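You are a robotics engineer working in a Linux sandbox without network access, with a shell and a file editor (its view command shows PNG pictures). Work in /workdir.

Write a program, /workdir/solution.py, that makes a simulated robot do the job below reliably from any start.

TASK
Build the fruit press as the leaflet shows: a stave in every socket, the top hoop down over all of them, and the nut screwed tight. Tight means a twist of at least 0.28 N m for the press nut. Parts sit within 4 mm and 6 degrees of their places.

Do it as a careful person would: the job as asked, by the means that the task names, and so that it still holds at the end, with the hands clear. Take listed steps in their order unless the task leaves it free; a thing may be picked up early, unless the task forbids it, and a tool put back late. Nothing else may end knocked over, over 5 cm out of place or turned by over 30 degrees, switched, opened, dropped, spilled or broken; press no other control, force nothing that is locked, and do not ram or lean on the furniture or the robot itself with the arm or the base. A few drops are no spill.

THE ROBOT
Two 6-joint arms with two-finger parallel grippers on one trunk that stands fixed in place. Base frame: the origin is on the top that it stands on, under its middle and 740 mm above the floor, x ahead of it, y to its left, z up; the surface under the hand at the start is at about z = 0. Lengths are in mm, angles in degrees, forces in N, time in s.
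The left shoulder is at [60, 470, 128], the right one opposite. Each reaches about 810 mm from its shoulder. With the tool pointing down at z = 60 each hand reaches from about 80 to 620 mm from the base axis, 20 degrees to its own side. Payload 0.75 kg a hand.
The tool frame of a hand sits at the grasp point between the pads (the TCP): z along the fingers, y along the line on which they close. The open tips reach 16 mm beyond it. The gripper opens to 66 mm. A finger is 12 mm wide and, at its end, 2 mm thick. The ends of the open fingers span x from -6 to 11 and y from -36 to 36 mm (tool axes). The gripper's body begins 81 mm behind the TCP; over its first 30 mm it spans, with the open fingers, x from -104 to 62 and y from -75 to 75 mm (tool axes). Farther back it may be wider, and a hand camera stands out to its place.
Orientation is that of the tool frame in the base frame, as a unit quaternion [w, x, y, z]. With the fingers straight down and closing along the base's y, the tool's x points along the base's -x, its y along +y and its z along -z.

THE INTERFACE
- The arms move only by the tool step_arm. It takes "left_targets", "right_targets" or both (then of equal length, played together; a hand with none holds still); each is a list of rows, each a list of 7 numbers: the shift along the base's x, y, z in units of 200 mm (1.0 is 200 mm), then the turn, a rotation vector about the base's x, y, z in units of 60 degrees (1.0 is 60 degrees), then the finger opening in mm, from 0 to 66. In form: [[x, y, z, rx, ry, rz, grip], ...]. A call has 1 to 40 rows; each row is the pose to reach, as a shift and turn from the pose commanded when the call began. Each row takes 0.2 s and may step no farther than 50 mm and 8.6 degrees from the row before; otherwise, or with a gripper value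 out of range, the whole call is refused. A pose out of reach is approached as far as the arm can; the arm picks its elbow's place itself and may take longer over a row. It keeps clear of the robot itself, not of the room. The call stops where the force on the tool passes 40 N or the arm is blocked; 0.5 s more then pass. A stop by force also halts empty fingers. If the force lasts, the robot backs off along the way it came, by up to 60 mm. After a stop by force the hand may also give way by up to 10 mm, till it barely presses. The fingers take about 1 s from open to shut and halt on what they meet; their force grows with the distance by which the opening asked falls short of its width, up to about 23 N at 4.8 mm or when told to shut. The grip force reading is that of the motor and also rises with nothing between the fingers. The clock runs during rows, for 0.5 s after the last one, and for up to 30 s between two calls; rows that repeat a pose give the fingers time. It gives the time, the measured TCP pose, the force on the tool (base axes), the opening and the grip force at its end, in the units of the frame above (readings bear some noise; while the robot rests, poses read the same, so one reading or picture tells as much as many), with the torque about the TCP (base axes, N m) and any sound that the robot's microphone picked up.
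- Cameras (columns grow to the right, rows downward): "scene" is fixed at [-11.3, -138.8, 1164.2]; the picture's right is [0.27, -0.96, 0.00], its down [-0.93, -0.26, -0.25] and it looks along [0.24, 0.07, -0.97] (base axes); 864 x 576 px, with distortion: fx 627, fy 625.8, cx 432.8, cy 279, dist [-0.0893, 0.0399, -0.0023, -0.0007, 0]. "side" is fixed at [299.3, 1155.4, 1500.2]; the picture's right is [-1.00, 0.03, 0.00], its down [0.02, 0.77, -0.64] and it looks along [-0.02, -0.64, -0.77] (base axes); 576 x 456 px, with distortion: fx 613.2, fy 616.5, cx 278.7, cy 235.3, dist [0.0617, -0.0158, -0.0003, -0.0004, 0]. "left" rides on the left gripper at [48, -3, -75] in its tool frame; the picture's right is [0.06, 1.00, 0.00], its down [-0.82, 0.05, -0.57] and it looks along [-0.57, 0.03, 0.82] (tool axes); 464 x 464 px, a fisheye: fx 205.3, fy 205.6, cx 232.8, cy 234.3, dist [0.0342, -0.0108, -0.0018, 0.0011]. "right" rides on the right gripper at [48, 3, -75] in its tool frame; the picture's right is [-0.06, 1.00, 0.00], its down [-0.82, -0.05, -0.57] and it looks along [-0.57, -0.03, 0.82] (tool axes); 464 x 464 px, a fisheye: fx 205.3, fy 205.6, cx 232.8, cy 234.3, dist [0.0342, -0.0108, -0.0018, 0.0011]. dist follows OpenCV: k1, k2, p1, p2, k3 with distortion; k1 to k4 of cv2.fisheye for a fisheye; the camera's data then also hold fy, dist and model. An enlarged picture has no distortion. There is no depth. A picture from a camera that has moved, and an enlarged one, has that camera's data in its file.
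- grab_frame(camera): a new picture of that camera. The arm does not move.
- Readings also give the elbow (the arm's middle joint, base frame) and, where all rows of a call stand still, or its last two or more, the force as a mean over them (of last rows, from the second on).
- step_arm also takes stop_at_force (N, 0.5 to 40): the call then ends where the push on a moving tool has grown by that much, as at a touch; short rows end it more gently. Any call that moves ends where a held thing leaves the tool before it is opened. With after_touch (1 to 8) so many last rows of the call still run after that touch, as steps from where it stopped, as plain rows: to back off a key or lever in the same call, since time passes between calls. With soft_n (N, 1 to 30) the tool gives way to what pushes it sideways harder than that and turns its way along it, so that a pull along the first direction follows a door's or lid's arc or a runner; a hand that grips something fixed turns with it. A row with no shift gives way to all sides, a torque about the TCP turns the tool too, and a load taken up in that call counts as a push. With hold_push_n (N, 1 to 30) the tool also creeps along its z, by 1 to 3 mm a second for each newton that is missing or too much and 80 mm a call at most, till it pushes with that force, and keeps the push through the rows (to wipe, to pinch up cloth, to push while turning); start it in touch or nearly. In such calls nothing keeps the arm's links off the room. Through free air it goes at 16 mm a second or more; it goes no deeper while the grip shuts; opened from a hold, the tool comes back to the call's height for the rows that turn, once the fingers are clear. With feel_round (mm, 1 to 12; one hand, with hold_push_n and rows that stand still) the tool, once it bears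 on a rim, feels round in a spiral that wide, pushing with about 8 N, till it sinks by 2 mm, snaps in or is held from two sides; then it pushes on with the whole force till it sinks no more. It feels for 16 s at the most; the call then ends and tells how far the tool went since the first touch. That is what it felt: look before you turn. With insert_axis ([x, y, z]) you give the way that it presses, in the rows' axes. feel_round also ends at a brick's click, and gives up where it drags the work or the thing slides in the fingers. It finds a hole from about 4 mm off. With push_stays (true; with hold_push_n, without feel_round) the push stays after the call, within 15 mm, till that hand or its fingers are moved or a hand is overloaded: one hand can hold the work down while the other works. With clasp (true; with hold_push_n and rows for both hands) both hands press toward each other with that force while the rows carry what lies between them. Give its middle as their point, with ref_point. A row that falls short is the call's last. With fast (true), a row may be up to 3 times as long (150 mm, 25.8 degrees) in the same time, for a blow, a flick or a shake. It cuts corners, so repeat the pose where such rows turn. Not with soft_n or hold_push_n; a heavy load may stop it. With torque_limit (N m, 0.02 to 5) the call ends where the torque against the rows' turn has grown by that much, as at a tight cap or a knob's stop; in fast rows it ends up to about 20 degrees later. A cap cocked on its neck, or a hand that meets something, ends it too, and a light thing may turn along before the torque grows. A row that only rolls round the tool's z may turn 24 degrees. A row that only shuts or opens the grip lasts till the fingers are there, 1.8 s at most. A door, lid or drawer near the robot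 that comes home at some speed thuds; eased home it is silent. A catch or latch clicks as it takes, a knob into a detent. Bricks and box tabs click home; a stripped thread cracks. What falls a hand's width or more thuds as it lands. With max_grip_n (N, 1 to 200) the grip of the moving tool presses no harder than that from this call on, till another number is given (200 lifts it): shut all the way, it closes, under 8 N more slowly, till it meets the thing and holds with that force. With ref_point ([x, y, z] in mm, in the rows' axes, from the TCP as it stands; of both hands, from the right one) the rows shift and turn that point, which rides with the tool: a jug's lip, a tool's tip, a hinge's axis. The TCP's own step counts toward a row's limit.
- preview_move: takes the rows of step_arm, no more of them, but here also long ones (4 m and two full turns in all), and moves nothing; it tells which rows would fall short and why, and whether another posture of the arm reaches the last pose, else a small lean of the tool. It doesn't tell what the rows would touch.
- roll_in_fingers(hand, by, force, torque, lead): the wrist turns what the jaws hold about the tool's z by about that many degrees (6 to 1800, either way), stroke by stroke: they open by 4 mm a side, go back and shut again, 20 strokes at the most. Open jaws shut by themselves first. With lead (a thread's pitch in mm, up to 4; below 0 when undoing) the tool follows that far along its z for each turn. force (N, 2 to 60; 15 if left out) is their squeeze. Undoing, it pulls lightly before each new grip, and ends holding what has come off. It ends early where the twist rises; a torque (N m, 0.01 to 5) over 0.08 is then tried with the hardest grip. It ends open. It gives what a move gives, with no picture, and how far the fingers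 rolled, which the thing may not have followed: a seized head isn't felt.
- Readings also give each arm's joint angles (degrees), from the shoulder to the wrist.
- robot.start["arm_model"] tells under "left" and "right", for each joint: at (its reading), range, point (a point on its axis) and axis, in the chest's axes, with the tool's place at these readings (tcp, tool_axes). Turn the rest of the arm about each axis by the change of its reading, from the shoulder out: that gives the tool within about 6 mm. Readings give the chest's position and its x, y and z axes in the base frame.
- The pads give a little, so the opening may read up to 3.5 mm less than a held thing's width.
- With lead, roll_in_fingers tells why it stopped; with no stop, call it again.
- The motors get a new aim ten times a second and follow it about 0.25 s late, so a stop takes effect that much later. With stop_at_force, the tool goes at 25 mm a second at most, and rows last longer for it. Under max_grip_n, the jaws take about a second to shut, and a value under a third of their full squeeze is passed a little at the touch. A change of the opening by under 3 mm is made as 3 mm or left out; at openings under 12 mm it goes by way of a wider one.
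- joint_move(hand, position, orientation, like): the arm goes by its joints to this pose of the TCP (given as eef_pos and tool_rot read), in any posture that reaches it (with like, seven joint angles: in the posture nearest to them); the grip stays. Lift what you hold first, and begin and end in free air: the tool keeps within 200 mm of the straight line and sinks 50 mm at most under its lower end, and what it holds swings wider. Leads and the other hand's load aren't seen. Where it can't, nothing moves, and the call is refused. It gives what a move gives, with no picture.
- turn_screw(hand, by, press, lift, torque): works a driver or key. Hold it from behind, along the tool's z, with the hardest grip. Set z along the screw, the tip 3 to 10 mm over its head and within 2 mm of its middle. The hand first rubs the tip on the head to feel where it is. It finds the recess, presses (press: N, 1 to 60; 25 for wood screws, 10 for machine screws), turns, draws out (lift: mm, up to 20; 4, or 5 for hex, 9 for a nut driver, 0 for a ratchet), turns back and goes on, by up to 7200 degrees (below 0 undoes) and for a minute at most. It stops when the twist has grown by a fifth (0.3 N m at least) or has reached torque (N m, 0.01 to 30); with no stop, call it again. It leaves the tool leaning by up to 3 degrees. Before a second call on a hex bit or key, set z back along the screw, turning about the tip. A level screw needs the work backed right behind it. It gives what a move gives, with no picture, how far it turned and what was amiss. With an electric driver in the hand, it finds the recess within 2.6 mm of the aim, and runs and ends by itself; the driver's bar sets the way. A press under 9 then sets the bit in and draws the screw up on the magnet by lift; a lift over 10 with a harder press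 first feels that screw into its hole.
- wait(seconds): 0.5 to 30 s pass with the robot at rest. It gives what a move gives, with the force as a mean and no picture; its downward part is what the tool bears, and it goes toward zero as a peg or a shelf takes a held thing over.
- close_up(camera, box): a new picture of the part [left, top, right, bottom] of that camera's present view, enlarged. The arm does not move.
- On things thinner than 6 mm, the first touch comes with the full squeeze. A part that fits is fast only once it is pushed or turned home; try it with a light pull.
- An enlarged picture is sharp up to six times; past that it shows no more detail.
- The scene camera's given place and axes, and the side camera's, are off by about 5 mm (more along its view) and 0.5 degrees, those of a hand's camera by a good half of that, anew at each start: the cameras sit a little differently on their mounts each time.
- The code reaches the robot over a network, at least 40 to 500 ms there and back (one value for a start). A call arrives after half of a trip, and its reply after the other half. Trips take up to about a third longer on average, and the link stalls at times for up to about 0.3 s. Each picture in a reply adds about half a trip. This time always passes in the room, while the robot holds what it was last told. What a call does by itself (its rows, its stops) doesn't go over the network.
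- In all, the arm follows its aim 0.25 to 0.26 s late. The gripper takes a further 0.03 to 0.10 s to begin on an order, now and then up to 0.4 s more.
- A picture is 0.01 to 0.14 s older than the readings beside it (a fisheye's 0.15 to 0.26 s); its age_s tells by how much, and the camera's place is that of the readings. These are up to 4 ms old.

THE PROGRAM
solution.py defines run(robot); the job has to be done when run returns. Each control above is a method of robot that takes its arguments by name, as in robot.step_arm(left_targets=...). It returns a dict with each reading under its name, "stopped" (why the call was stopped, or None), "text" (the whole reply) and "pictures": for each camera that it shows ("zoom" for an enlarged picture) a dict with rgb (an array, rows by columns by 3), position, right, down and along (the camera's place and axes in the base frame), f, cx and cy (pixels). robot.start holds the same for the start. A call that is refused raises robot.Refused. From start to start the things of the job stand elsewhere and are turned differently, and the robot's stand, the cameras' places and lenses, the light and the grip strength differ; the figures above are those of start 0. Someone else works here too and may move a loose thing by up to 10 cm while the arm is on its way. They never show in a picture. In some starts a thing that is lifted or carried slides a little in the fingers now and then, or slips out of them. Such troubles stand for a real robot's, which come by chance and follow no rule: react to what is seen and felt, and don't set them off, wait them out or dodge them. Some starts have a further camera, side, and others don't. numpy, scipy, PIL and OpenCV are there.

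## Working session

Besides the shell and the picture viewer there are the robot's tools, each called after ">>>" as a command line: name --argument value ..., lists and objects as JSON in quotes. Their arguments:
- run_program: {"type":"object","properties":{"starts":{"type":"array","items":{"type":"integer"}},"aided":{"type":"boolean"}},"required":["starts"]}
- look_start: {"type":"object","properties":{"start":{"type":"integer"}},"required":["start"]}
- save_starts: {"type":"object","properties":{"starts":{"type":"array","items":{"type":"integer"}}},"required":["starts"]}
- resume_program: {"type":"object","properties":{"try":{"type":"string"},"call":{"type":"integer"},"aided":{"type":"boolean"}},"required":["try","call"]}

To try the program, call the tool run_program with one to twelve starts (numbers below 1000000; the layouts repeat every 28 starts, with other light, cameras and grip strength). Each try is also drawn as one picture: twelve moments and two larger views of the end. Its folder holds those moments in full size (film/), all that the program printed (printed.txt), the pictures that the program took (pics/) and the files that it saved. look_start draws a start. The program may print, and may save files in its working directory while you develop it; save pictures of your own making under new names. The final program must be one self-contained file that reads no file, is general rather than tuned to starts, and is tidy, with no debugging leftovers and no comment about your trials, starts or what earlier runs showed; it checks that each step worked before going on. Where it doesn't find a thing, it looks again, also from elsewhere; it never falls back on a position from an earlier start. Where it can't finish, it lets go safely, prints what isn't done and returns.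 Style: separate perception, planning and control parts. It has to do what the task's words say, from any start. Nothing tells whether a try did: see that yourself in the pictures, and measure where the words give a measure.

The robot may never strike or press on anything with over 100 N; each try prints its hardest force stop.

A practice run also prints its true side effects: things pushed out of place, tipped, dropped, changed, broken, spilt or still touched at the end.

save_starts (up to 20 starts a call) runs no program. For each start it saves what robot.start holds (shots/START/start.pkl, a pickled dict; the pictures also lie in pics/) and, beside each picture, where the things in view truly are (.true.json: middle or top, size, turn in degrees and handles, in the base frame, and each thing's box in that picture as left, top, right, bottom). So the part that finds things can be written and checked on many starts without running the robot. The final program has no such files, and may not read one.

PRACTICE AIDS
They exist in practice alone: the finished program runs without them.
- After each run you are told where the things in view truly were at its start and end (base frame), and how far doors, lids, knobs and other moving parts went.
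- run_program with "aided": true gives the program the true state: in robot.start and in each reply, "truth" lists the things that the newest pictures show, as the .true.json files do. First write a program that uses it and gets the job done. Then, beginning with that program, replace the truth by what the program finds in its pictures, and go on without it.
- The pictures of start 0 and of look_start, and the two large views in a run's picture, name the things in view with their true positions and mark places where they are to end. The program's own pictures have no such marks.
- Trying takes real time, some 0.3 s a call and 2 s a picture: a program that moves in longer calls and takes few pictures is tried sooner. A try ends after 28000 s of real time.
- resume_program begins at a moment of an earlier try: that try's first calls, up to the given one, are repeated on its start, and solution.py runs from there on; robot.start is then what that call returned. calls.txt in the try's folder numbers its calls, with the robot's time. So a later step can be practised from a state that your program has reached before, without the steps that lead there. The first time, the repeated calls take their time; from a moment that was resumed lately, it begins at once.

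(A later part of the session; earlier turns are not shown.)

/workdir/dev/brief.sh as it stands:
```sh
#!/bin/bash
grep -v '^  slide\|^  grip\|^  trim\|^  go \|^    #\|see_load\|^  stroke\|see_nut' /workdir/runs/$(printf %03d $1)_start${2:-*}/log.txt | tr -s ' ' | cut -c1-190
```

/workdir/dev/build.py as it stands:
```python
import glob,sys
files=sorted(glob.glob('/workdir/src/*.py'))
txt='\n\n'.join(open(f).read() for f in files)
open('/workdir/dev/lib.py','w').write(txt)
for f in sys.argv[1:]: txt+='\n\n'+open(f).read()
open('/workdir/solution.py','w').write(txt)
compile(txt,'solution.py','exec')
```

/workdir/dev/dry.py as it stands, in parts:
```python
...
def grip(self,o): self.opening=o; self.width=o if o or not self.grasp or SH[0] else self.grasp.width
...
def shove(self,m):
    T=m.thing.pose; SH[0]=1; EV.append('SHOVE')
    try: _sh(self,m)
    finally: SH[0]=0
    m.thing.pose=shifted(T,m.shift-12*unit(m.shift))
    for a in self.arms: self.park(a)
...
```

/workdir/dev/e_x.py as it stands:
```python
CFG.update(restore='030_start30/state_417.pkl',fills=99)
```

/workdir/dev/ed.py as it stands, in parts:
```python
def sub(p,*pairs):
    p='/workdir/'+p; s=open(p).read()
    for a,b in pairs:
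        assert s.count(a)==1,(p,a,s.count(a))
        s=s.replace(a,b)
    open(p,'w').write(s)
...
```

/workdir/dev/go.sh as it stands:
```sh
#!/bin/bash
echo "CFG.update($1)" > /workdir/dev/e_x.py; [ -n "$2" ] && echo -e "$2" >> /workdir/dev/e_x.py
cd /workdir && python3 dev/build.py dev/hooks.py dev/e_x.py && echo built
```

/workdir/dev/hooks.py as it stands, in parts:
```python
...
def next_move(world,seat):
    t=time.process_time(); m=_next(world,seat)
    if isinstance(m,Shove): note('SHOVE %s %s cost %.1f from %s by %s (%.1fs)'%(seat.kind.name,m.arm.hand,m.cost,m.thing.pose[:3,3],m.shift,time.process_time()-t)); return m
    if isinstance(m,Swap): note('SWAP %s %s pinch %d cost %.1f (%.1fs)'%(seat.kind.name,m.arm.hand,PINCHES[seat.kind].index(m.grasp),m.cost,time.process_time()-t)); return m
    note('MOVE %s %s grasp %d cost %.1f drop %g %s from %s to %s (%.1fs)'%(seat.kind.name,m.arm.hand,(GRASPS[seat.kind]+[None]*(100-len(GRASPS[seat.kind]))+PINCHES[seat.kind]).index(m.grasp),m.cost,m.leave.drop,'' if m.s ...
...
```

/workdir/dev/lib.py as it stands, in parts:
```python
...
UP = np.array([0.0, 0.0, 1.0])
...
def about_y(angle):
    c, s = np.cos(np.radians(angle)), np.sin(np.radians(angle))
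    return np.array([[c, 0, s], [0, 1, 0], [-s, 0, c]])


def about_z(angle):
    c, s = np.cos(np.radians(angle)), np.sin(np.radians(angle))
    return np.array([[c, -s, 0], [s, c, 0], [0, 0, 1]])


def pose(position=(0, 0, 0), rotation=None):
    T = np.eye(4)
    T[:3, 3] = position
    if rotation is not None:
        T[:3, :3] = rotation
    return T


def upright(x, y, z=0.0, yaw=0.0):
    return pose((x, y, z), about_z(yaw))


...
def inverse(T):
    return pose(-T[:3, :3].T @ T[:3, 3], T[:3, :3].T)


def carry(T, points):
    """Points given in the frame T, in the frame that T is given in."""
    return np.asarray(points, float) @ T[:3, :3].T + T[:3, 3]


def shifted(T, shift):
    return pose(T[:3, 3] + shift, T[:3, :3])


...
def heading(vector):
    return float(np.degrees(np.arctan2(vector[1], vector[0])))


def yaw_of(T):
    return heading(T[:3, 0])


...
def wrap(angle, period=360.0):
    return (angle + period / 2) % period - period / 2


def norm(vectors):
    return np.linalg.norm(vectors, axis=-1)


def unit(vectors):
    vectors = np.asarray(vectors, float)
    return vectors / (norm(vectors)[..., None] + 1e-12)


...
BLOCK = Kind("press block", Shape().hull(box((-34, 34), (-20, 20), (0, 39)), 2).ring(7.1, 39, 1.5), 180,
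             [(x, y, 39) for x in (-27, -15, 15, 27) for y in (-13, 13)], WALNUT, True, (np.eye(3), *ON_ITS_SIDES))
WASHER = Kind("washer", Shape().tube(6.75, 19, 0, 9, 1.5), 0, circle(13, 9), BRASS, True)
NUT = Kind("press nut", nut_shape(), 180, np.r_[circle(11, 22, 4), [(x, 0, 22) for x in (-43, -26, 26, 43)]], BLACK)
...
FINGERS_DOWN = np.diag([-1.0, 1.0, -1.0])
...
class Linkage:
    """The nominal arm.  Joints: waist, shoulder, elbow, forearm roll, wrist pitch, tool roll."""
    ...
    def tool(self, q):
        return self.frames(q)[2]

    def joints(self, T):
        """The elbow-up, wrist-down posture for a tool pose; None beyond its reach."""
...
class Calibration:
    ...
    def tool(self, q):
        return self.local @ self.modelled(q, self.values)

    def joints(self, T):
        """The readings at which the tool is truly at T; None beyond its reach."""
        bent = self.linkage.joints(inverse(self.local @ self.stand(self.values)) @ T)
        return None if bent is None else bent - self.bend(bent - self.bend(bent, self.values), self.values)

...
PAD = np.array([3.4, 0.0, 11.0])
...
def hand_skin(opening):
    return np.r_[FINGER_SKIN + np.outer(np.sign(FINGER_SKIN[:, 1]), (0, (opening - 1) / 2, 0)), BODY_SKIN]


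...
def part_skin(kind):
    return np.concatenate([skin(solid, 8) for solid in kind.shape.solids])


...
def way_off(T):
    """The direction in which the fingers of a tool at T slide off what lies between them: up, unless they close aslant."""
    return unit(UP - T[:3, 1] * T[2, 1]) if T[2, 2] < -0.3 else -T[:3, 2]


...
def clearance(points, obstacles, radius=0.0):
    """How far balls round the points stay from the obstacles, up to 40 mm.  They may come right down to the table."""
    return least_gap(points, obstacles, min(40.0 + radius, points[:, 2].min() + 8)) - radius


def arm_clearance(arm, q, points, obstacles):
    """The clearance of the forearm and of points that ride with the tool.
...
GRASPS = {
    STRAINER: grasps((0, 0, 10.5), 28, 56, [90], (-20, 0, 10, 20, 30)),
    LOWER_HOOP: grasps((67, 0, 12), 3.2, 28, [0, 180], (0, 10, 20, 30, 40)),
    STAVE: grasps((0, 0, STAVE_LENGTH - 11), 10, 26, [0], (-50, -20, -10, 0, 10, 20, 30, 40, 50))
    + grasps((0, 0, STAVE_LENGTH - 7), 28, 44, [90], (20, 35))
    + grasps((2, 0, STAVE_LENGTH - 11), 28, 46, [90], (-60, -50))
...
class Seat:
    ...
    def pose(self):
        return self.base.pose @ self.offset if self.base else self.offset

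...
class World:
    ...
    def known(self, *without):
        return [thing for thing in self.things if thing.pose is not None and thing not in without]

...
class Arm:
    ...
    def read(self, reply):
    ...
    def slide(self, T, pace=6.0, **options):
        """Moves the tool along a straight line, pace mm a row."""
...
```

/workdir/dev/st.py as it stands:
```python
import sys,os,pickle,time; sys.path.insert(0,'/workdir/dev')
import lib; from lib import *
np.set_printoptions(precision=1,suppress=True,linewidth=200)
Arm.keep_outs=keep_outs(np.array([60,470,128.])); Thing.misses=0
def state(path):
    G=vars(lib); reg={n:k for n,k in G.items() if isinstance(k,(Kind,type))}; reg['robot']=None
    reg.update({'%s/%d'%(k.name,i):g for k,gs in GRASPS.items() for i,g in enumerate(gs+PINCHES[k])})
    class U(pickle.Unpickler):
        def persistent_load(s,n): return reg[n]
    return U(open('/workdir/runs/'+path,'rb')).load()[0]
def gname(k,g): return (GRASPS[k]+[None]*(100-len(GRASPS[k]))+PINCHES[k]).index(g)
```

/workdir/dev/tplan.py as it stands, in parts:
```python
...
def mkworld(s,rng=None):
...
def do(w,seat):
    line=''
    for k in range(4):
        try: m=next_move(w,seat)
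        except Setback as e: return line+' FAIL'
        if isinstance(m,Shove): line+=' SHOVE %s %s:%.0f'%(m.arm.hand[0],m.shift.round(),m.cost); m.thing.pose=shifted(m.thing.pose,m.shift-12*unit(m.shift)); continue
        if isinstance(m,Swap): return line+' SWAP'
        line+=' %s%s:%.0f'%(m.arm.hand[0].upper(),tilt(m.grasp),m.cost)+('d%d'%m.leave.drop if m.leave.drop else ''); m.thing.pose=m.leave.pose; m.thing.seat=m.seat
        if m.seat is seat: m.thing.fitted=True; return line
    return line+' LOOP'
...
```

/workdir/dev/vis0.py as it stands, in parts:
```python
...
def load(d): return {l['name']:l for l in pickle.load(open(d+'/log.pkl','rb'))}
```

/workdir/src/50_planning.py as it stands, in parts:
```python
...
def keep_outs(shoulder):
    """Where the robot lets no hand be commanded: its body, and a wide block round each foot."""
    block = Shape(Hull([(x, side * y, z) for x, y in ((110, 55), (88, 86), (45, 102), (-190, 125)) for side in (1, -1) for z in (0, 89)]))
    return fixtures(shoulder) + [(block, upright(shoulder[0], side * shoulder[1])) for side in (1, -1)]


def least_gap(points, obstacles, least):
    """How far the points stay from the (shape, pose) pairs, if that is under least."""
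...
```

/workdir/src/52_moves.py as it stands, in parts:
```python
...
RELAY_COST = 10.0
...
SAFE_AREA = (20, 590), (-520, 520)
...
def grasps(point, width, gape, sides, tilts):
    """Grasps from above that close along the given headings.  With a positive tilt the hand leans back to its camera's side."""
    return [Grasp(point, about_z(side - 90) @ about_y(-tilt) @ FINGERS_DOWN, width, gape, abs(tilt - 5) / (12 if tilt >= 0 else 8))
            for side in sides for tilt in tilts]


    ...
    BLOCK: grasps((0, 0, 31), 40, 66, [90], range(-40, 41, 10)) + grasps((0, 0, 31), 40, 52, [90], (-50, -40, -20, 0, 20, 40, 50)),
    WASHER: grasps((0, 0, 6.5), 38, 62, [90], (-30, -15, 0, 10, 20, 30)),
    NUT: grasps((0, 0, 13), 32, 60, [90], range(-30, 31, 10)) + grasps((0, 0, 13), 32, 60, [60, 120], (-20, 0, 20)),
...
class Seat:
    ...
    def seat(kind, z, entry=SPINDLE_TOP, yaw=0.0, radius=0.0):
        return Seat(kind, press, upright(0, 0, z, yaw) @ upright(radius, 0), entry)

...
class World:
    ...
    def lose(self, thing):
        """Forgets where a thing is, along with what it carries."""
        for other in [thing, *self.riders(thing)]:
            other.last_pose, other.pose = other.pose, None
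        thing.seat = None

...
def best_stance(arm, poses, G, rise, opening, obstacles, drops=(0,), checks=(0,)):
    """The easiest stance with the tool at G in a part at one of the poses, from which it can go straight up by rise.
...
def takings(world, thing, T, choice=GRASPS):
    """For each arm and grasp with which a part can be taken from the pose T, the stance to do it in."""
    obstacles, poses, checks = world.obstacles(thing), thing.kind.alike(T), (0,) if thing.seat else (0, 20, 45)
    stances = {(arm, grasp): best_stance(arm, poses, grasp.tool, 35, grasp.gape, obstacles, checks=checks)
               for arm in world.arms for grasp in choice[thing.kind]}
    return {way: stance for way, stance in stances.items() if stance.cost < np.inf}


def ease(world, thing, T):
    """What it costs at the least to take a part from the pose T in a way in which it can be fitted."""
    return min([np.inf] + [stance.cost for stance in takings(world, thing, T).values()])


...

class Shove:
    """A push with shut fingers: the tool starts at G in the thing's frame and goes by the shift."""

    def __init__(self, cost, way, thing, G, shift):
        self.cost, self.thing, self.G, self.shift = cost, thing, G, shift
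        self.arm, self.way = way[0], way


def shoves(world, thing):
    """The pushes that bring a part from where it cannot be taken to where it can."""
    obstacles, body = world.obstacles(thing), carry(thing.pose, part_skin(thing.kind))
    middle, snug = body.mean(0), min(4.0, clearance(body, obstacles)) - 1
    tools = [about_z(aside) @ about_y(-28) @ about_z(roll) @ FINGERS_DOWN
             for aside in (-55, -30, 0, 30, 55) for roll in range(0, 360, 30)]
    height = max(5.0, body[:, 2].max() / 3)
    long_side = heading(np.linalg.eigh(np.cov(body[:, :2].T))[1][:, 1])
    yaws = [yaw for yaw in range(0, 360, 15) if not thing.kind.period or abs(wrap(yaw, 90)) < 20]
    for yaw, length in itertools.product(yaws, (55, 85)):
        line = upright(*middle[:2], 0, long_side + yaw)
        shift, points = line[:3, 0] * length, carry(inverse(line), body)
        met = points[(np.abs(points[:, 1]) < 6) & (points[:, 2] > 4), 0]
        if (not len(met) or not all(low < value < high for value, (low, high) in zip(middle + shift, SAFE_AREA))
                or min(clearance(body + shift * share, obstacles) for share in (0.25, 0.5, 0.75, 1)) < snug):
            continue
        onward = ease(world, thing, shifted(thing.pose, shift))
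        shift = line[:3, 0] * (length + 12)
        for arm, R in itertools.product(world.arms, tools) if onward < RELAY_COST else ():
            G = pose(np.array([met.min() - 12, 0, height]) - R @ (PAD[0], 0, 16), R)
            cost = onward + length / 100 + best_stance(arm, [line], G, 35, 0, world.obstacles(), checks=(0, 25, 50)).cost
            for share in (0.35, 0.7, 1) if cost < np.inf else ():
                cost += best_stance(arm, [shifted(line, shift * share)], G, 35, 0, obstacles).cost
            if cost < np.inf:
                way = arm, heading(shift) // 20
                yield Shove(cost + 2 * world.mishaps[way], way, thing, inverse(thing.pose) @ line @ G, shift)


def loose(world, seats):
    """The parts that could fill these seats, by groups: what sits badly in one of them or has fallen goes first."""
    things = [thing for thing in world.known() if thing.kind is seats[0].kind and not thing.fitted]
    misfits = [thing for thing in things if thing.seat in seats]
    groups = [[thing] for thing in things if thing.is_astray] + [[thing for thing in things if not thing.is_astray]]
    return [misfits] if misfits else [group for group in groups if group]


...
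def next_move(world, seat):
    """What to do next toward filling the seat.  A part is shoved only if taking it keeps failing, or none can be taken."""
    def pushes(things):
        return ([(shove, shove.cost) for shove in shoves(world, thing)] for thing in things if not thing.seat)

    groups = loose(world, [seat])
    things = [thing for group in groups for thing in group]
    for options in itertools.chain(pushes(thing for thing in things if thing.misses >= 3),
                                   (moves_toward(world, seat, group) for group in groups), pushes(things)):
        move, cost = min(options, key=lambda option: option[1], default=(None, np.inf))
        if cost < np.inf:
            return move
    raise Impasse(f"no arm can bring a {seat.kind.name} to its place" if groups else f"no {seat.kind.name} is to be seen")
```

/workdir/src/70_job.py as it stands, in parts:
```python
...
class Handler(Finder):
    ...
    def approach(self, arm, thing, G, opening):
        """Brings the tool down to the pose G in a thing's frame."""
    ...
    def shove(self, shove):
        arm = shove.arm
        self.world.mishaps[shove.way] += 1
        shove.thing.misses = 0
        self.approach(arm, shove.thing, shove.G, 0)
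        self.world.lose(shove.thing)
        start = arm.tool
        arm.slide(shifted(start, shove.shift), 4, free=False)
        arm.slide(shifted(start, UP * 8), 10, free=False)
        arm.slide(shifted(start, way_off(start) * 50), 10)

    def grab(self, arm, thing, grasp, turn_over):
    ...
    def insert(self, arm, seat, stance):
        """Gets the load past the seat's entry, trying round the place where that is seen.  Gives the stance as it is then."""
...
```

```bash
cd /workdir; cat > /tmp/t.py <<'EOF'
from st import *
import tplan
for s in range(28):
    w=tplan.mkworld(s); out=[]
    for t in w.known():
        if t.kind in GRASPS and not t.seat:
            for y in (470,-470):
                d=t.pose[:2,3]-(60,y)
                if norm(d)<190: out.append('%s r%.0f az%.0f rel%.0f'%(t.kind.name,norm(d),heading(np.r_[d,0]),wrap(yaw_of(t.pose)-heading(np.r_[d,0]),180)))
            if norm(t.pose[:2,3])<150: out.append('%s MAST r%.0f'%(t.kind.name,norm(t.pose[:2,3])))
    print(s,out)
EOF
cd dev; export OMP_NUM_THREADS=1 PYTHONPATH=/workdir/dev:$PYTHONPATH; python3 /tmp/t.py; grep -n "def finger_shape" -A16 ../src/*.py
```

```text
0 ['press block MAST r138']
1 ['washer r184 az16 rel-16']
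2 ['press block r150 az61 rel-67', 'press nut r145 az-62 rel86']
3 ['press block r149 az90 rel3']
4 ['press nut r173 az-61 rel88']
5 ['press block r169 az96 rel28']
6 ['press block MAST r90']
7 ['press block r168 az37 rel-84']
8 ['top hoop r184 az-12 rel80', 'press nut MAST r101']
9 ['press block r169 az12 rel-20']
10 ['press block r174 az43 rel-18']
11 ['press block MAST r112', 'washer r151 az-16 rel16']
12 ['strainer disc r186 az62 rel-74', 'washer MAST r100']
13 ['strainer disc MAST r149', 'press nut r157 az-93 rel49']
14 ['strainer disc MAST r145', 'press block r164 az35 rel13']
15 []
16 ['press block MAST r103', 'press nut r157 az-79 rel69']
17 ['press block r188 az-22 rel45', 'press nut r175 az-95 rel38']
18 ['press plate r172 az40 rel-66', 'strainer disc MAST r143']
19 ['press block MAST r108', 'press block r177 az63 rel-68', 'washer r165 az-84 rel84']
20 ['strainer disc MAST r127', 'press block MAST r138', 'washer r171 az-58 rel58']
21 ['press block r171 az19 rel-58', 'washer MAST r121']
22 ['press plate MAST r140', 'press block r150 az76 rel-10', 'press nut r157 az-45 rel30']
23 ['press block r177 az76 rel-38']
24 ['washer r122 az-17 rel17']
25 ['press block r168 az82 rel-11', 'washer r171 az-92 rel-88']
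26 ['strainer disc MAST r149', 'press block r177 az14 rel-69', 'press block r188 az78 rel48']
27 ['top hoop r185 az25 rel-73']
../src/20_parts.py:95:def finger_shape(width):
../src/20_parts.py-96-    """Both fingers in the tool's frame, with the edges of their ends."""
../src/20_parts.py-97-    shape = Shape()
../src/20_parts.py-98-    for side in (-1, 1):
../src/20_parts.py-99-        def at(x, out, z):
../src/20_parts.py-100-            return x, side * (width / 2 + out), z
../src/20_parts.py-101-
../src/20_parts.py-102-        levels = ((16, -1.6, 8.5, 0, 1.7), (-36, -20, 22, 4, 25.5), (-52, -27, 31, 7, 29), (-76, -19, 25, 7, 29))
../src/20_parts.py-103-        shape.solids.append(Hull([at(x, out, z) for z, *xs, inner, outer in levels for x in xs for out in (inner, outer)]))
../src/20_parts.py-104-        shape.line(at(-1.6, 0, 16), at(8.5, 0, 16), 0.5)
../src/20_parts.py-105-        shape.line(at(-1.6, 0, 16), at(-15.3, 3.9, -24), 1.5).line(at(8.5, 1.7, 16), at(16.8, 19.4, -24), 1.5)
../src/20_parts.py-106-    return shape
../src/20_parts.py-107-
../src/20_parts.py-108-
../src/20_parts.py-109-class Kind:
../src/20_parts.py-110-    """A kind of thing: its shape, the turn after which it looks the same (0 if round) and its colour.
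../src/20_parts.py-111-
```

```bash
cd /workdir; cat > /tmp/p.py <<'EOF'
import sys; sys.path.insert(0,'/workdir/dev')
from ed import *
s=open('src/52_moves.py').read()
a=s.index('class Shove:'); b=s.index('def loose(')
s=s[:a]+'''class Shove:
    """A move along the table: the tool comes to G in the thing's frame with the fingers agape, shuts them and goes by the shift."""

    def __init__(self, arm, thing, G, gape, shift):
        self.arm, self.thing, self.G, self.gape, self.shift = arm, thing, G, gape, shift
        self.way = arm, gape, heading(shift) // 20


def slanted(asides):
    return [about_z(aside) @ about_y(-28) @ about_z(roll) @ FINGERS_DOWN for aside in asides for roll in range(0, 360, 30)]


def pushes(thing, line):
    """Tool poses, in a part's frame, with shut fingers 12 mm behind it on a line through its middle."""
    points = carry(inverse(line) @ thing.pose, part_skin(thing.kind))
    met = points[(np.abs(points[:, 1]) < 6) & (points[:, 2] > 4), 0]
    return [inverse(thing.pose) @ line @ pose((met.min() - 12, 0, max(5.0, points[:, 2].max() / 3)) - R @ (PAD[0], 0, 16), R)
            for R in slanted((-55, -30, 0, 30, 55)) if len(met)]


def tows(thing, line):
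    """Tool poses, in the nut's frame, with the pads round the knob of the wing that leads along a line."""
    knob = np.array([43 * np.sign(thing.pose[:3, 0] @ line[:3, 0]), 0, 16])
    return [pose(knob - R @ PAD, R) for R in slanted(range(0, 360, 30)) if abs(R[0, 1]) < 0.55]


def outlets(world, thing):
    """The lines along which a part can slide to where it can be taken: the cost, the yaw from its long side, the line and the length."""
    obstacles, body = world.obstacles(thing), carry(thing.pose, part_skin(thing.kind))
    middle, snug = body.mean(0), min(4.0, clearance(body, obstacles)) - 1
    long_side = heading(np.linalg.eigh(np.cov(body[:, :2].T))[1][:, 1])
    for yaw, length in itertools.product(range(0, 360, 15), (55, 85, 115)):
        line = upright(*middle[:2], 0, long_side + yaw)
        shift = line[:3, 0] * length
        if (all(low < value < high for value, (low, high) in zip(middle + shift, SAFE_AREA))
                and all(clearance(body + shift * share, obstacles) > snug for share in (0.2, 0.4, 0.6, 0.8, 1))
                and (onward := ease(world, thing, shifted(thing.pose, shift))) < RELAY_COST):
            yield onward + length / 100, yaw, line, length


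def best_shove(world, thing):
    """The cheapest push or tow that brings a part from where it cannot be taken to where it can, and its cost."""
    options, best = [], (None, np.inf)
    for cost, yaw, line, length in outlets(world, thing):
        if thing.kind is NUT and not thing.is_astray:
            options += [(cost, G, 34, line[:3, 0] * length) for G in tows(thing, line)]
        if not thing.kind.period or abs(wrap(yaw, 90)) < 20:
            options += [(cost + 3, G, 0, line[:3, 0] * (length + 12)) for G in pushes(thing, line)]
    for (cost, G, gape, shift), arm in itertools.product(sorted(options, key=lambda option: option[0]), world.arms):
        shove = Shove(arm, thing, G, gape, shift)
        cost += 2 * world.mishaps[shove.way]
        for share in (0, 0.35, 0.7, 1):
            if cost + 2 * (1 - share) < best[1]:
                obstacles, checks = (world.obstacles(thing), (0,)) if share else (world.obstacles(), (0, 25, 50))
                cost += best_stance(arm, [shifted(thing.pose, shift * share)], G, 35, gape, obstacles, checks=checks).cost
            else:
                cost = np.inf
        best = min(best, (shove, cost), key=lambda option: option[1])
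    return best


'''+s[b:]
open('src/52_moves.py','w').write(s)
sub('src/52_moves.py',
('''    def pushes(things):
        return ([(shove, shove.cost) for shove in shoves(world, thing)] for thing in things if not thing.seat)
''','''    def shoves(things):
        return ([best_shove(world, thing)] for thing in things if not thing.seat)
'''),
('pushes(thing for thing in things if thing.misses >= 3)','shoves(thing for thing in things if thing.misses >= 3)'),
('for group in groups), pushes(things))','for group in groups), shoves(things))'))
sub('src/70_job.py',
('''        self.approach(arm, shove.thing, shove.G, 0)
        self.world.lose(shove.thing)
        start = arm.tool
        arm.slide(shifted(start, shove.shift), 4, free=False)
        arm.slide(shifted(start, UP * 8), 10, free=False)
        arm.slide(shifted(start, way_off(start) * 50), 10)
''','''        self.approach(arm, shove.thing, shove.G, shove.gape)
        self.world.lose(shove.thing)
        start = arm.tool
        arm.grip(0)
        try:
            arm.slide(shifted(start, shove.shift), 4, free=False)
        finally:
            arm.grip(shove.gape)
        if not shove.gape:
            arm.slide(shifted(start, UP * 8), 10, free=False)
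        arm.slide(shifted(arm.tool, way_off(start) * 50), 10)
'''))
sub('dev/hooks.py',("'SHOVE %s %s cost %.1f from","'SHOVE %s %s gape %.1f from"),("(seat.kind.name,m.arm.hand,m.cost,m.thing.pose[:3,3],m.shift","(seat.kind.name,m.arm.hand,m.gape,m.thing.pose[:3,3],m.shift"))
sub('dev/tplan.py',("m.shift.round(),m.cost)","m.shift.round(),m.gape)"))
sub('dev/dry.py',("m.shift-12*unit(m.shift)","m.shift-(0 if m.gape else 12)*unit(m.shift)"),("EV.append('SHOVE')","EV.append('SHOVE%d(%s)'%(m.gape,CUR[0]))"))
EOF
python3 /tmp/p.py; python3 dev/build.py
cat > /tmp/t.py <<'EOF'
from st import *
for f,k in (('030_start30/state_417',BLOCK),('033_start30/state_486',NUT),('033_start30/state_501',NUT)):
    b=state('%s.pkl'%f); w=b.world; w.mishaps.clear()
    th=[t for t in w.known() if t.kind is k and not t.fitted][0]
    print(f,th.pose[:3,3],yaw_of(th.pose))
    t=time.time(); s,c=best_shove(w,th); T=th.pose@s.G
    print(s.arm.hand,s.gape,s.shift,c,T[:3,3],T[:3,2],T[:3,1],time.time()-t, arm_clearance(s.arm,s.arm.calibration.joints(T),hand_skin(s.gape),w.obstacles(th)))
EOF
cd dev; export OMP_NUM_THREADS=1 PYTHONPATH=/workdir/dev:$PYTHONPATH; python3 /tmp/t.py
```

```text
030_start30/state_417 [ 133.6 -341.3    0. ] 174.53352018601828
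right 0 [ 62.8 -23.3   0. ] 7.2560570491007015 [  83.  -315.5   25.7] [ 0.3 -0.4 -0.9] [-0.9 -0.2 -0.2] 38.313708782196045 17.393396153730166
033_start30/state_486 [119.2 344.9   0. ] 22.90338849194662
left 34 [54.6 -6.7  0. ] 3.6778227475964687 [166.1 358.3  24.3] [-0.4  0.3 -0.9] [0.2 1.  0.2] 61.563379526138306 7.670718271541645
033_start30/state_501 [155.9 387.3   0. ] 32.498277034619406
left 34 [54.9  2.5  0. ] 3.3172153710081083 [200.3 410.7  24.1] [-0.5 -0.  -0.9] [-0.  1. -0.] 26.22005796432495 14.206496618926735
```

```bash
cd /workdir; head -3 runs/033_start30/calls.txt | cut -c1-150; tail -2 runs/033_start30/calls.txt | cut -c1-150; dev/go.sh "restore='033_start30/state_486.pkl',fills=99"
```

```text
1 2.9 s step_arm
2 3.9 s joint_move
3 6.6 s step_arm
504 1127.5 s grab_frame
505 1127.8 s close_up
built
```

>>> resume_program --try "033_start30" --call 486

```text
start 30: the program ran to its end; ended at 1413 s after 130 calls; force stops 0; side effects: none; picture: runs/034_start30/film.png
truly, at the start (base frame, mm): strainer disc middle [165.0, -11.0, 8.0], turned 70.0 degrees; lower hoop middle [461.0, 418.0, 10.0], turned 70.0 degrees; top hoop middle [394.0, -496.0, 10.0], turned -73.0 degrees; oak stave middle [178.0, 137.0, 61.0], turned 7.0 degrees; oak stave middle [223.0, 143.0, 61.0], turned 7.0 degrees; oak stave middle [268.0, 149.0, 61.0], turned 7.0 degrees; oak stave middle [312.0, 154.0, 61.0], turned 7.0 degrees; oak stave middle [357.0, 160.0, 61.0], turned 7.0 degrees; oak stave middle [250.0, 228.0, 61.0], turned 9.0 degrees; oak stave middle [294.0, 235.0, 61.0], turned 9.0 degrees; oak stave middle [339.0, 242.0, 61.0], turned 9.0 degrees; oak stave middle [383.0, 249.0, 61.0], turned 9.0 degrees; oak stave middle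 [428.0, 256.0, 61.0], turned 9.0 degrees; press plate middle [365.0, -215.0, 13.0], turned 63.0 degrees; press block middle [237.0, -212.0, 20.0], turned 174.0 degrees; press block middle [134.0, -339.0, 20.0], turned -6.0 degrees
truly, at the end (base frame, mm): strainer disc middle [309.0, -20.0, 48.0], turned 117.0 degrees; lower hoop middle [310.0, -20.0, 72.0], turned 84.0 degrees; top hoop middle [311.0, -20.0, 144.0], turned 17.0 degrees; oak stave middle [328.0, -75.0, 95.0], turned -72.0 degrees; oak stave middle [357.0, -54.0, 95.0], turned -36.0 degrees; oak stave middle [368.0, -20.0, 95.0], turned 0.0 degrees; oak stave middle [357.0, 14.0, 95.0], turned 36.0 degrees; oak stave middle [292.0, -76.0, 95.0], turned 72.0 degrees; oak stave middle [328.0, 35.0, 95.0], turned 72.0 degrees; oak stave middle [263.0, -54.0, 95.0], turned 36.0 degrees; oak stave middle [292.0, 35.0, 95.0], turned 108.0 degrees; oak stave middle [263.0, 14.0, 95.0], turned -36.0 degrees; oak stave middle [252.0, -20.0, 95.0], turned 0.0 degrees; press plate middle [311.0, -20.0, 68.0], turned 82.0 degrees; press block middle [311.0, -20.0, 99.0], turned -90.0 degrees; press block middle [310.0, -19.0, 138.0], turned 178.0 degrees
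[]
```

```bash
cd /workdir; head -60 runs/034_start30/log.txt | cut -c1-170; dev/brief.sh 34 30; grep "stroke\|see_nut" runs/034_start30/log.txt | tail -3
```

```text
CHECKPOINT call 486
SHOVE press nut left gape 34.0 from [119.2 344.9   0. ] by [54.6 -6.7  0. ] (56.2s)
  go r [-166.7 -456.   282.5] lean 5.2 w46.2 c487 t1027 +1 
  go l [-151.2  369.6   73.2] lean 27.9 w18.0 c488 t1032 +1 
  grip l [-151.3  369.7   73.2] lean 27.9 w33.8 c489 t1033 +1 
    #0 NUT 0.93 n264 [ 0.3  0.1  0.1  5.3 -2.7  6.2]
  slide l [-145.   373.7   52.2] lean 28.1 w33.8 c491 t1035 +1 [ 0.2  0.1  0.4  1.1  0.2 -0.3]
  slide l [-142.6  378.    32.1] lean 28.4 w33.8 c492 t1036 +1 [-0.  -0.2  0.2 -0.4  0.6  0.3]
    #1 NUT 0.90 n246 [-0.1 -0.1 -0.   0.4 -0.4  0.1]
  trim l [-142.8  378.2   31.9] lean 28.2 w33.8 c493 t1036 +0 [-0.  -0.1  0.1  0.2  0.5 -1.3]
  grip l [-142.5  378.3   32. ] lean 28.4 w15.8 c494 t1038 +1 
  slide l [-88.2 371.7  32. ] lean 28.3 w15.8 c495 t1042 +1 [ 0.1 -0.2  0.2 -0.  -0.3 -0.1]
  grip l [-87.5 372.   31.9] lean 28.3 w33.8 c496 t1043 +1 
  slide l [-88.1 361.7  80. ] lean 28.3 w33.8 c497 t1046 +1 [ 0.1 -0.1 -0.3 -1.5 -1.4  0.5]
CHECKPOINT call 497
  go l [-172.9  484.1  284.1] lean 4.8 w33.8 c498 t1050 +1 
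   #2 candidates press nut [(171, 348, 11)] 1.5s
    #3 NUT 0.95 n286 [ 0.2 -0.4 -0.2 -1.3 -0.5  1.4]
  FOUND press nut [169.3 347.4   0. ] yaw 11 lean 0
MOVE press nut left grasp 7 cost 6.6 drop 0  from [169.3 347.4   0. ] to [  0.   0. 179.] (0.5s)
  go l [-138.5  369.5   72.2] lean 20.0 w33.8 c501 t1056 +1 
  grip l [-137.6  370.    72.2] lean 20.0 w59.8 c502 t1057 +1 
    #4 NUT 0.94 n253 [-0.  -0.1  0.1  5.1 -2.7  6.1]
  slide l [-133.   367.1   51.2] lean 19.9 w59.8 c504 t1059 +1 [ 0.3 -0.2  0.3 -0.5 -1.2 -0.9]
  slide l [-133.1  364.7   30.4] lean 19.7 w59.8 c505 t1061 +1 [ 0.3  0.1 -0.3 -0.4  1.3 -0.2]
    #5 NUT 0.95 n235 [ 0.1  0.1  0.   0.  -0.2  0.3]
  trim l [-133.   365.9   28. ] lean 19.9 w59.8 c507 t1063 +1 [-0.2  0.2  0.3 -0.4 -0.2  0.6]
  grip l [-132.6  366.2   28. ] lean 19.9 w30.1 c508 t1065 +1 
  slide l [-138.3  370.    37.8] lean 0.3 w30.1 c509 t1067 +1 [-0.1 -0.3 -0.8 -1.2 -1.3  0.6]
    #6 NUT 0.94 n187 [ 0.4  0.2 -1.3  0.2  0.1  0.1]
  see_load l [-138.1  370.1   37.9] lean 0.7 w30.1 c510 t1067 +1 [-0.4 -0.4  1.1  0.1 -0.3 -0.9]
  go l [ 29.8  17.2 215.8] lean 0.4 w30.1 c511 t1074 +1 
    #7 NUT 0.95 n189 [ 0.2 -0.4  0.  -0.2  0.3  0. ]
  see_load l [ 29.7  17.5 215.8] lean 0.5 w30.1 c512 t1074 +1 [ 0.1 -0.4  1.1  0.1 -0.1 -1. ]
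    #8 other 0.69 n116 [ 0.2  0.2  0.4 -0.4 -0.5 -3. ]
    #9 other 0.75 n120 [ 0.5 -0.2  0.8  0.   0.1 -5.2]
  slide l [ -0.2   0.1 208.3] lean 0.4 w30.1 c514 t1078 +1 [-0.2  0.3 -0.   0.3 -0.  -0.4]
  slide l [  2.2   1.6 198.6] lean 1.0 w30.1 c515 t1080 +1 [ 0.1  0.4 -0.2 -2.5 -1.  -0.1]
  trim l [  0.1  -0.1 198.6] lean 1.3 w30.1 c520 t1085 +5 [ 0.8 -0.4  0.1 -0.6  0.7 -0.1]
  peck=True l [  0.5  -0.3 181.9] lean 1.1 w29.1 c521 t1087 +7 
  slide l [  0.1  -0.2 180.4] lean 0.4 w29.1 c522 t1088 +1 [ 0.4 -0.1 -0.2 -0.2  0.1 -2.9]
  grip l [  1.8   7.5 201.7] lean 20.2 w40.3 c523 t1090 +1 
  slide l [  3.    8.9 226.2] lean 20.1 w40.3 c524 t1092 +1 [-0.1 -0.2 -0.2 -1.1 -1.4 -0.5]
    #10 NUT 0.96 n220 [ 0.4  0.2 -6.6  0.1  0.6  1.7]
  MISFIT press nut 0.38 [ 0.5 -0.2 98.4  0.1  0.6  1.7]
CHECKPOINT call 525
  go l [-170.8  486.2  283.6] lean 4.9 w40.3 c526 t1101 +1 
  go r [  0.1  -1.6 237. ] lean 0.8 w46.2 c527 t1110 +1 
  grip r [  1.5  -2.4 237.1] lean 0.8 w42.2 c528 t1111 +1 
    #11 other 0.80 n158 [-0.2 -0.2 -0.1  0.7 -0.1  1.4]
    #12 NUT 0.88 n220 [-0.1 -0.2  0.9 -0.9 -0.3 -2.3]
  see_nut r [  2.4  -4.1 237.1] lean 1.1 w42.2 c530 t1111 +1 [313.9 -23.  178.4  99.3]
  stroke=False r [ -0.9   0.5 228.5] lean 0.3 w42.2 c535 t1126 +5 twist 0.07
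    #13 NUT 0.82 n190 [ 0.2 -0.1  1.9  0.7  0.2 -0. ]
  see_nut r [ -1.1   0.4 229.1] lean 0.3 w42.2 c536 t1126 +1 [314.6 -22.7 178.4  14.4]
  stroke=False r [  0.6   0.2 228. ] lean 0.3 w42.2 c541 t1151 +5 twist 0.09
    #14 NUT 0.82 n189 [ 0.2 -0.1  1.4 -0.1 -0.1 -1.3]
  see_nut r [  0.4   0.1 228.1] lean 0.4 w42.2 c542 t1151 +1 [314.5 -22.8 177.2  13.9]
  stroke=False r [ -0.5  -0.9 230.1] lean 0.8 w42.2 c547 t1174 +5 twist 0.12
    #15 NUT 0.82 n186 [ 0.3 -0.1  1.7 -0.1  0.2 -1. ]
CHECKPOINT call 486
SHOVE press nut left gape 34.0 from [119.2 344.9 0. ] by [54.6 -6.7 0. ] (56.2s)
CHECKPOINT call 497
 #2 candidates press nut [(171, 348, 11)] 1.5s
 FOUND press nut [169.3 347.4 0. ] yaw 11 lean 0
MOVE press nut left grasp 7 cost 6.6 drop 0 from [169.3 347.4 0. ] to [ 0. 0. 179.] (0.5s)
 peck=True l [ 0.5 -0.3 181.9] lean 1.1 w29.1 c521 t1087 +7 
 MISFIT press nut 0.38 [ 0.5 -0.2 98.4 0.1 0.6 1.7]
CHECKPOINT call 525
 ! step_arm stopped in row 26 (right hand): the torque grew by the amount asked; the commanded pose is now the measured one | right joints allow a turn about the tool's z of: [140.0, -210.0]
END calls 616 clock 1413 cpu 78
  see_nut r [ -1.1  -1.2 218.7] lean 0.5 w42.2 c602 t1377 +1 [314.2 -23.  168.2  15.1]
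  stroke=True r [ -0.4   0.2 213.2] lean 0.3 w42.2 c613 t1404 +11 twist 0.74
  see_nut r [ -0.4  -0.2 213.1] lean 0.3 w42.2 c614 t1404 +1 [313.9 -22.8 167.3  81.1]
```

```bash
cd /workdir/dev; export OMP_NUM_THREADS=1 PYTHONPATH=/workdir/dev:$PYTHONPATH; python3 build.py >/dev/null 2>&1 || (cd ..; python3 dev/build.py); (nohup python3 dry.py 2 24 22 6 3 4 5 7 9 10 11 13 14 16 > /tmp/dry_a.txt 2>&1 &); (nohup python3 dry.py 17 19 20 21 25 26 0 1 8 12 15 18 23 27 > /tmp/dry_b.txt 2>&1 &); sleep 570; cat /tmp/dry_a.txt /tmp/dry_b.txt
```

```text
2 2  OK up34(stave) SHOVE34(press nut) 137s
24 24  FAIL ['a washer is not fitted'] relay(press block) <Setback: no arm can bring a washer to its place|washer> <Setback: no arm can bring a washer to its place|washer> <Setback: no arm can bring a washer to its place|washer> STOP the washer could not be fitted 190s
22 22  OK up10(stave) SHOVE0(press block) 162s
6 6  OK  89s
17 17  OK up15(stave) 104s
19 19  OK up10(stave) 63s
20 20  OK up34(stave) 60s
21 21  OK up10(stave) 54s
25 25  OK up10(stave) 62s
26 26  OK up23(stave) 118s
0 0  OK up10(stave) 85s
```

```bash
cd /workdir; ls runs | tail -30; grep -n "washer" runs/0*_start52/log.txt | head; grep -A14 "MOVE washer" runs/029_start52/log.txt | cut -c1-150; cat dev/e_prev.py | head -60; ls runs/031* runs/032*
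```

```text
021_start32
022_start31
023_start32
024_start32
025_start34
025_start37
025_start38
025_start41
026_start34
027_start34
028_start34
029_start33
029_start39
029_start44
029_start46
029_start50
029_start51
029_start52
029_start55
030_start28
030_start30
030_start35
030_start36
030_start40
030_start42
030_start43
031_start30
032_start30
033_start30
034_start30
38:   #24 candidates washer [(181, 432, 0), (78, -591, 0), (100, -606, 0), (8, -579, 0), (464, 428, 0)] 0.8s
40:  FOUND washer [180.5 429.6   0. ] yaw 0 lean 0
725:MOVE washer left grasp 1 cost 5.5 drop 12  from [180.5 429.6   0. ] to [  0.   0. 158.] (1.7s)
756:SETBACK the washer sticks on its way down c664 fill/fill/persist/advance/leave
767:MOVE washer left grasp 2 cost 1.9 drop 6  from [440.1 482.5   6.4] to [  0.   0. 158.] (0.4s)
792:  MISFIT washer 0.30 [  0.    0.1 -45.    0.2   0.8   1.3]
MOVE washer left grasp 1 cost 5.5 drop 12  from [180.5 429.6   0. ] to [  0.   0. 158.] (1.7s)
  go l [-127.4  295.2   65.5] lean 15.0 w47.9 c630 t1131 +1 
  grip l [-127.5  295.4   65.4] lean 15.0 w62.1 c631 t1132 +1 
    #225 WASHER 0.94 n148 [ 0.2 -0.3  0.   2.6  3.7  4.8]
  slide l [-123.   299.9   43.6] lean 14.9 w62.1 c633 t1134 +1 [-0.  -0.2 -0.4 -0.6  0.1 -0.5]
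  slide l [-123.1  299.    22.3] lean 15.0 w62.1 c634 t1136 +1 [-0.2 -0.1  0.  -0.6  1.   0.8]
    #226 WASHER 0.95 n144 [ 0.1 -0.1  0.   0.5  0.1 -0.5]
  trim l [-123.4  300.9   21. ] lean 15.2 w62.1 c637 t1139 +2 [-0.  -0.5 -0.3  0.3 -0.8 -0.5]
  grip l [-123.2  301.2   21.3] lean 15.0 w36.7 c638 t1140 +1 
  slide l [-127.8  303.2   36.4] lean 0.7 w36.4 c639 t1142 +1 [-0.1  0.  -0.3 -0.8 -0.5  0.2]
    #227 WASHER 0.55 n71 [ 0.6 -1.8  0.  -0.   0.2  1.4]
    #228 WASHER 0.63 n82 [ 1.8 -2.1  0.   0.1  0.1  1.3]
  see_load l [-127.5  303.6   37.7] lean 3.4 w36.4 c641 t1142 +2 [-2.3  1.9  0.3  0.   0.3 -0.7]
  go l [ 27.9 -21.4 220.3] lean 0.4 w36.4 c642 t1149 +1 
    #229 WASHER 0.63 n81 [ 0.2 -0.4  0.   0.2  0.1 -0.8]
--
MOVE washer left grasp 2 cost 1.9 drop 6  from [440.1 482.5   6.4] to [  0.   0. 158.] (0.4s)
  go l [133.1 356.5  72.8] lean 0.9 w46.1 c675 t1204 +1 
  grip l [133.1 358.6  72.7] lean 1.0 w62.1 c676 t1205 +1 
    #238 WASHER 0.98 n159 [ 0.   0.1  0.  -0.7 -0.3  0.5]
  slide l [130.6 351.1  47.6] lean 0.8 w62.1 c678 t1207 +1 [ 0.1  0.1 -0.  -0.3 -1.2 -1.2]
  slide l [130.3 351.9  25.9] lean 0.9 w62.1 c679 t1209 +1 [ 0.   0.2 -0.1 -0.1 -1.7  0.5]
    #239 WASHER 0.99 n160 [-0.  -0.  -0.   0.2  0.2 -0.4]
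  trim l [130.3 351.7  24.1] lean 0.9 w62.1 c681 t1211 +1 [ 0.   0.1 -0.1  0.  -1.3 -0.2]
  grip l [130.5 351.9  24.2] lean 1.0 w36.0 c682 t1212 +1 
  slide l [126.7 352.3  39.3] lean 1.1 w36.0 c683 t1215 +1 [ 0.  -0.1  0.2  0.3 -0.  -0.8]
    #240 WASHER 0.99 n133 [-0.1 -0.   0.   0.1 -0.   0.8]
  see_load l [126.8 352.2  40.1] lean 1.0 w36.0 c684 t1215 +1 [ 0.1 -0.2  0.2  0.   0.3 -0.3]
  go l [  3.6 -35.8 219.1] lean 0.5 w36.0 c685 t1222 +1 
    #241 WASHER 0.97 n130 [-0.  -0.1  0.   0.6 -0.1 -0. ]
  see_load l [  4.2 -35.9 219.1] lean 0.4 w36.0 c686 t1222 +1 [ 0.1 -0.3  0.2  0.1  0.3 -0.3]
def experiment(robot):
    b=restore(robot,'/workdir/runs/030_start30/state_40.pkl'); rng=np.random.default_rng(0); out=[]
    arm=b.arms[1]; b.travel(arm,np.array([50.,0,100,0,80,0])); S=arm.linkage.shoulder
    origin=arm.linkage.tool(arm.command)
    while len(out)<700:
        h=rng.uniform(-120,50); R=about_z(rng.uniform(0,360))@about_y(rng.uniform(-40,40))@FINGERS_DOWN; d=about_z(h)[:,0]
        if len(out)%3==0: r=rng.uniform(50,130); A=pose(d*(r+40)+UP*200,R); B=pose(d*r+UP*5,R)
        else: z=rng.uniform(10,110 if len(out)%3==1 else 300); A=pose(d*230+UP*z,R); B=pose((-0.3*max(0,z-50),0,z),R)
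        qs=[arm.linkage.joints(blend(A,B,s)) for s in (0,0.35,0.7,1)]
        if any(arm.linkage.room(q)<2 for q in qs): continue
        qa=qs[0]; path=[arm.linkage.tool(arm.command+(qa-arm.command)*s) for s in (0.25,0.5,0.75)]+[A,B]
        steps=[step_between(origin,T,origin[:3,3]) for T in path]
        try: r=robot.r.preview_move(right_targets=[[*map(float,s[3:]/200),*map(float,s[:3]/60),66.0] for s in steps]); t=r['text']
        except Exception as e: t='EXC '+str(e); r={}
        out.append((A,B,t))
    pickle.dump(out,open('prev.pkl','wb'))
runs/031_start30:
calls.txt
film
film.png
log.pkl
log.txt
moves.pkl
pics
prev.pkl
printed.txt
solution.py

runs/032_start30:
calls.txt
film
film.png
log.pkl
log.txt
moves.pkl
pics
prev.pkl
printed.txt
solution.py
```

```bash
cd /workdir; cat /tmp/dry_a.txt /tmp/dry_b.txt | cut -c1-200; python3 - <<'EOF'
import pickle
for r in ('031','032'):
    d=pickle.load(open('/workdir/runs/%s_start30/prev.pkl'%r,'rb')); print(len(d)); print(d[0][2][:600]); print(d[5][2][:600])
EOF
ls -t /tmp/*.py | head -20
```

```text
2 2  OK up34(stave) SHOVE34(press nut) 137s
24 24  FAIL ['a washer is not fitted'] relay(press block) <Setback: no arm can bring a washer to its place|washer> <Setback: no arm can bring a washer to its place|washer> <Setback: no arm can bring a
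22 22  OK up10(stave) SHOVE0(press block) 162s
6 6  OK  89s
17 17  OK up15(stave) 104s
19 19  OK up10(stave) 63s
20 20  OK up34(stave) 60s
21 21  OK up10(stave) 54s
25 25  OK up10(stave) 62s
26 26  OK up23(stave) 118s
0 0  OK up10(stave) 85s
900
right hand would fall short: row 5 (row 5: the arm would meet the robot's body; short by 130.0 mm and 0.0 degrees; no clear posture reaches the last pose from here)
right hand would fall short: row 5 (row 5: the arm would meet the robot's body; short by 61.0 mm and 0.0 degrees; no clear posture reaches the last pose from here; it does with the tool turned by [0.0, 15.0, -3.0] degrees about the base axes)
700
every row is in reach
right hand would fall short: row 4, 5 (row 4: joint 6 at its end (1 is at the shoulder); short by 10.0 mm and 34.0 degrees; no clear posture reaches the last pose from here)
/tmp/t.py
/tmp/p.py
/tmp/e.py
/tmp/x.py
/tmp/f3.py
/tmp/f2.py
/tmp/f.py
/tmp/e3.py
/tmp/m.py
/tmp/e2.py
/tmp/t597.py
/tmp/e1.py
/tmp/ed3.py
/tmp/ed2.py
/tmp/ed1.py
/tmp/a.py
/tmp/t10b.py
/tmp/v1.py
```

```bash
cd /workdir; pgrep -af dry.py; pkill -f dry.py; cat > /tmp/p.py <<'EOF'
import sys; sys.path.insert(0,'/workdir/dev')
from ed import *
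sub('src/50_planning.py',('((110, 55), (88, 86), (45, 102), (-190, 125)) for side in (1, -1) for z in (0, 89)','((107, 52), (85, 84), (44, 99), (-190, 122)) for side in (1, -1) for z in (0, 87)'))
sub('src/52_moves.py',('''    WASHER: grasps((0, 0, 6.5), 38, 62, [90], (-30, -15, 0, 10, 20, 30)),''','''    WASHER: grasps((0, 0, 6.5), 38, 62, [90], (-30, -15, 0, 10, 20, 30)) + grasps((0, 0, 6.5), 38, 50, [90], (-30, -15, 30)),'''))
EOF
python3 /tmp/p.py; python3 dev/build.py
cat > /tmp/t.py <<'EOF'
from st import *
import re,tplan
K=keep_outs(np.array([60,470,128.]))[-2:]
d=pickle.load(open('/workdir/runs/031_start30/prev.pkl','rb')); g=[]
for A,B,t,*_ in [x if isinstance(x[2],str) else (x[0],x[1],x[-1]) for x in d]:
    m=re.search(r"row 5 \(row 5: the arm would meet the robot's body; short by ([\d.]+) mm and 0.0",t)
    if m and 'short: row 5' in t:
        T=shifted(B,unit(A[:3,3]-B[:3,3])*float(m.group(1))); g.append(least_gap(carry(T,hand_skin(66)),K,50))
print(len(g),np.percentile(g,(5,10,25,50,75,90,95)))
M=pickle.load(open('/workdir/runs/029_start52/moves.pkl','rb')); L=Linkage([60,470,128.])
for m in M:
    if m[0]=='left' and 1133<m[-1]<1143: T=L.tool(m[7]); print(m[-1],T[:3,3],least_gap(carry(T,hand_skin(62)),K,50))
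for s in range(4):
    b=state('029_start52/'+sorted(os.listdir('/workdir/runs/029_start52'),key=lambda n:(not n.startswith('state_62'),n))[0]); w=b.world
    th=[t for t in w.known() if t.kind is WASHER][0]; th.pose=shifted(th.pose,(-3*s,s,0))
    tk=takings(w,th,th.pose); print(th.pose[:3,3],[(a.hand[0],gname(WASHER,g),round(float(s.cost),1)) for (a,g),s in tk.items()])
    if not tk or s==2:
        t=time.time(); sh,c=best_shove(w,th); print(sh and sh.shift,c,time.time()-t)
EOF
cd dev; export OMP_NUM_THREADS=1 PYTHONPATH=/workdir/dev:$PYTHONPATH; python3 /tmp/t.py
```

```text
727 [-5.43 -3.66 -2.01 -0.47  1.63  4.54  7.47]
1134.3 [188.03 432.99  37.16] 5.5400027015110425
1136.0 [186.6  431.73  17.39] 4.20685713123369
1137.5 [186.45 432.88  15.  ] 3.032677344875381
1138.6 [190.05 432.19  18.76] 5.840264313648433
1142.2 [194.12 432.58  53.54] 10.01030209365652
[180.53 429.63   0.  ] [('l', 0, 0.6), ('l', 1, 3.3), ('l', 4, 20.1), ('l', 6, 0.6), ('l', 7, 3.5)]
[177.53 430.63   0.  ] [('l', 0, 1.0), ('l', 4, 22.7), ('l', 6, 2.0)]
[174.53 431.63   0.  ] [('l', 0, 3.6)]
[ 4.41 96.9   0.  ] 10.9104179578643 125.52950716018677
[171.53 432.63   0.  ] []
None inf 114.24643683433533
```

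```bash
cd /workdir; dev/go.sh "" "del experiment"; cp dev/lib.py /tmp/lib_snapshot.py; cd dev; export OMP_NUM_THREADS=1 PYTHONPATH=/workdir/dev:$PYTHONPATH; (nohup python3 dry.py 24 2 3 4 5 7 9 10 11 13 14 16 1 8 12 15 18 23 27 22 > /tmp/dry_a.txt 2>&1 &)
```

```text
built
```

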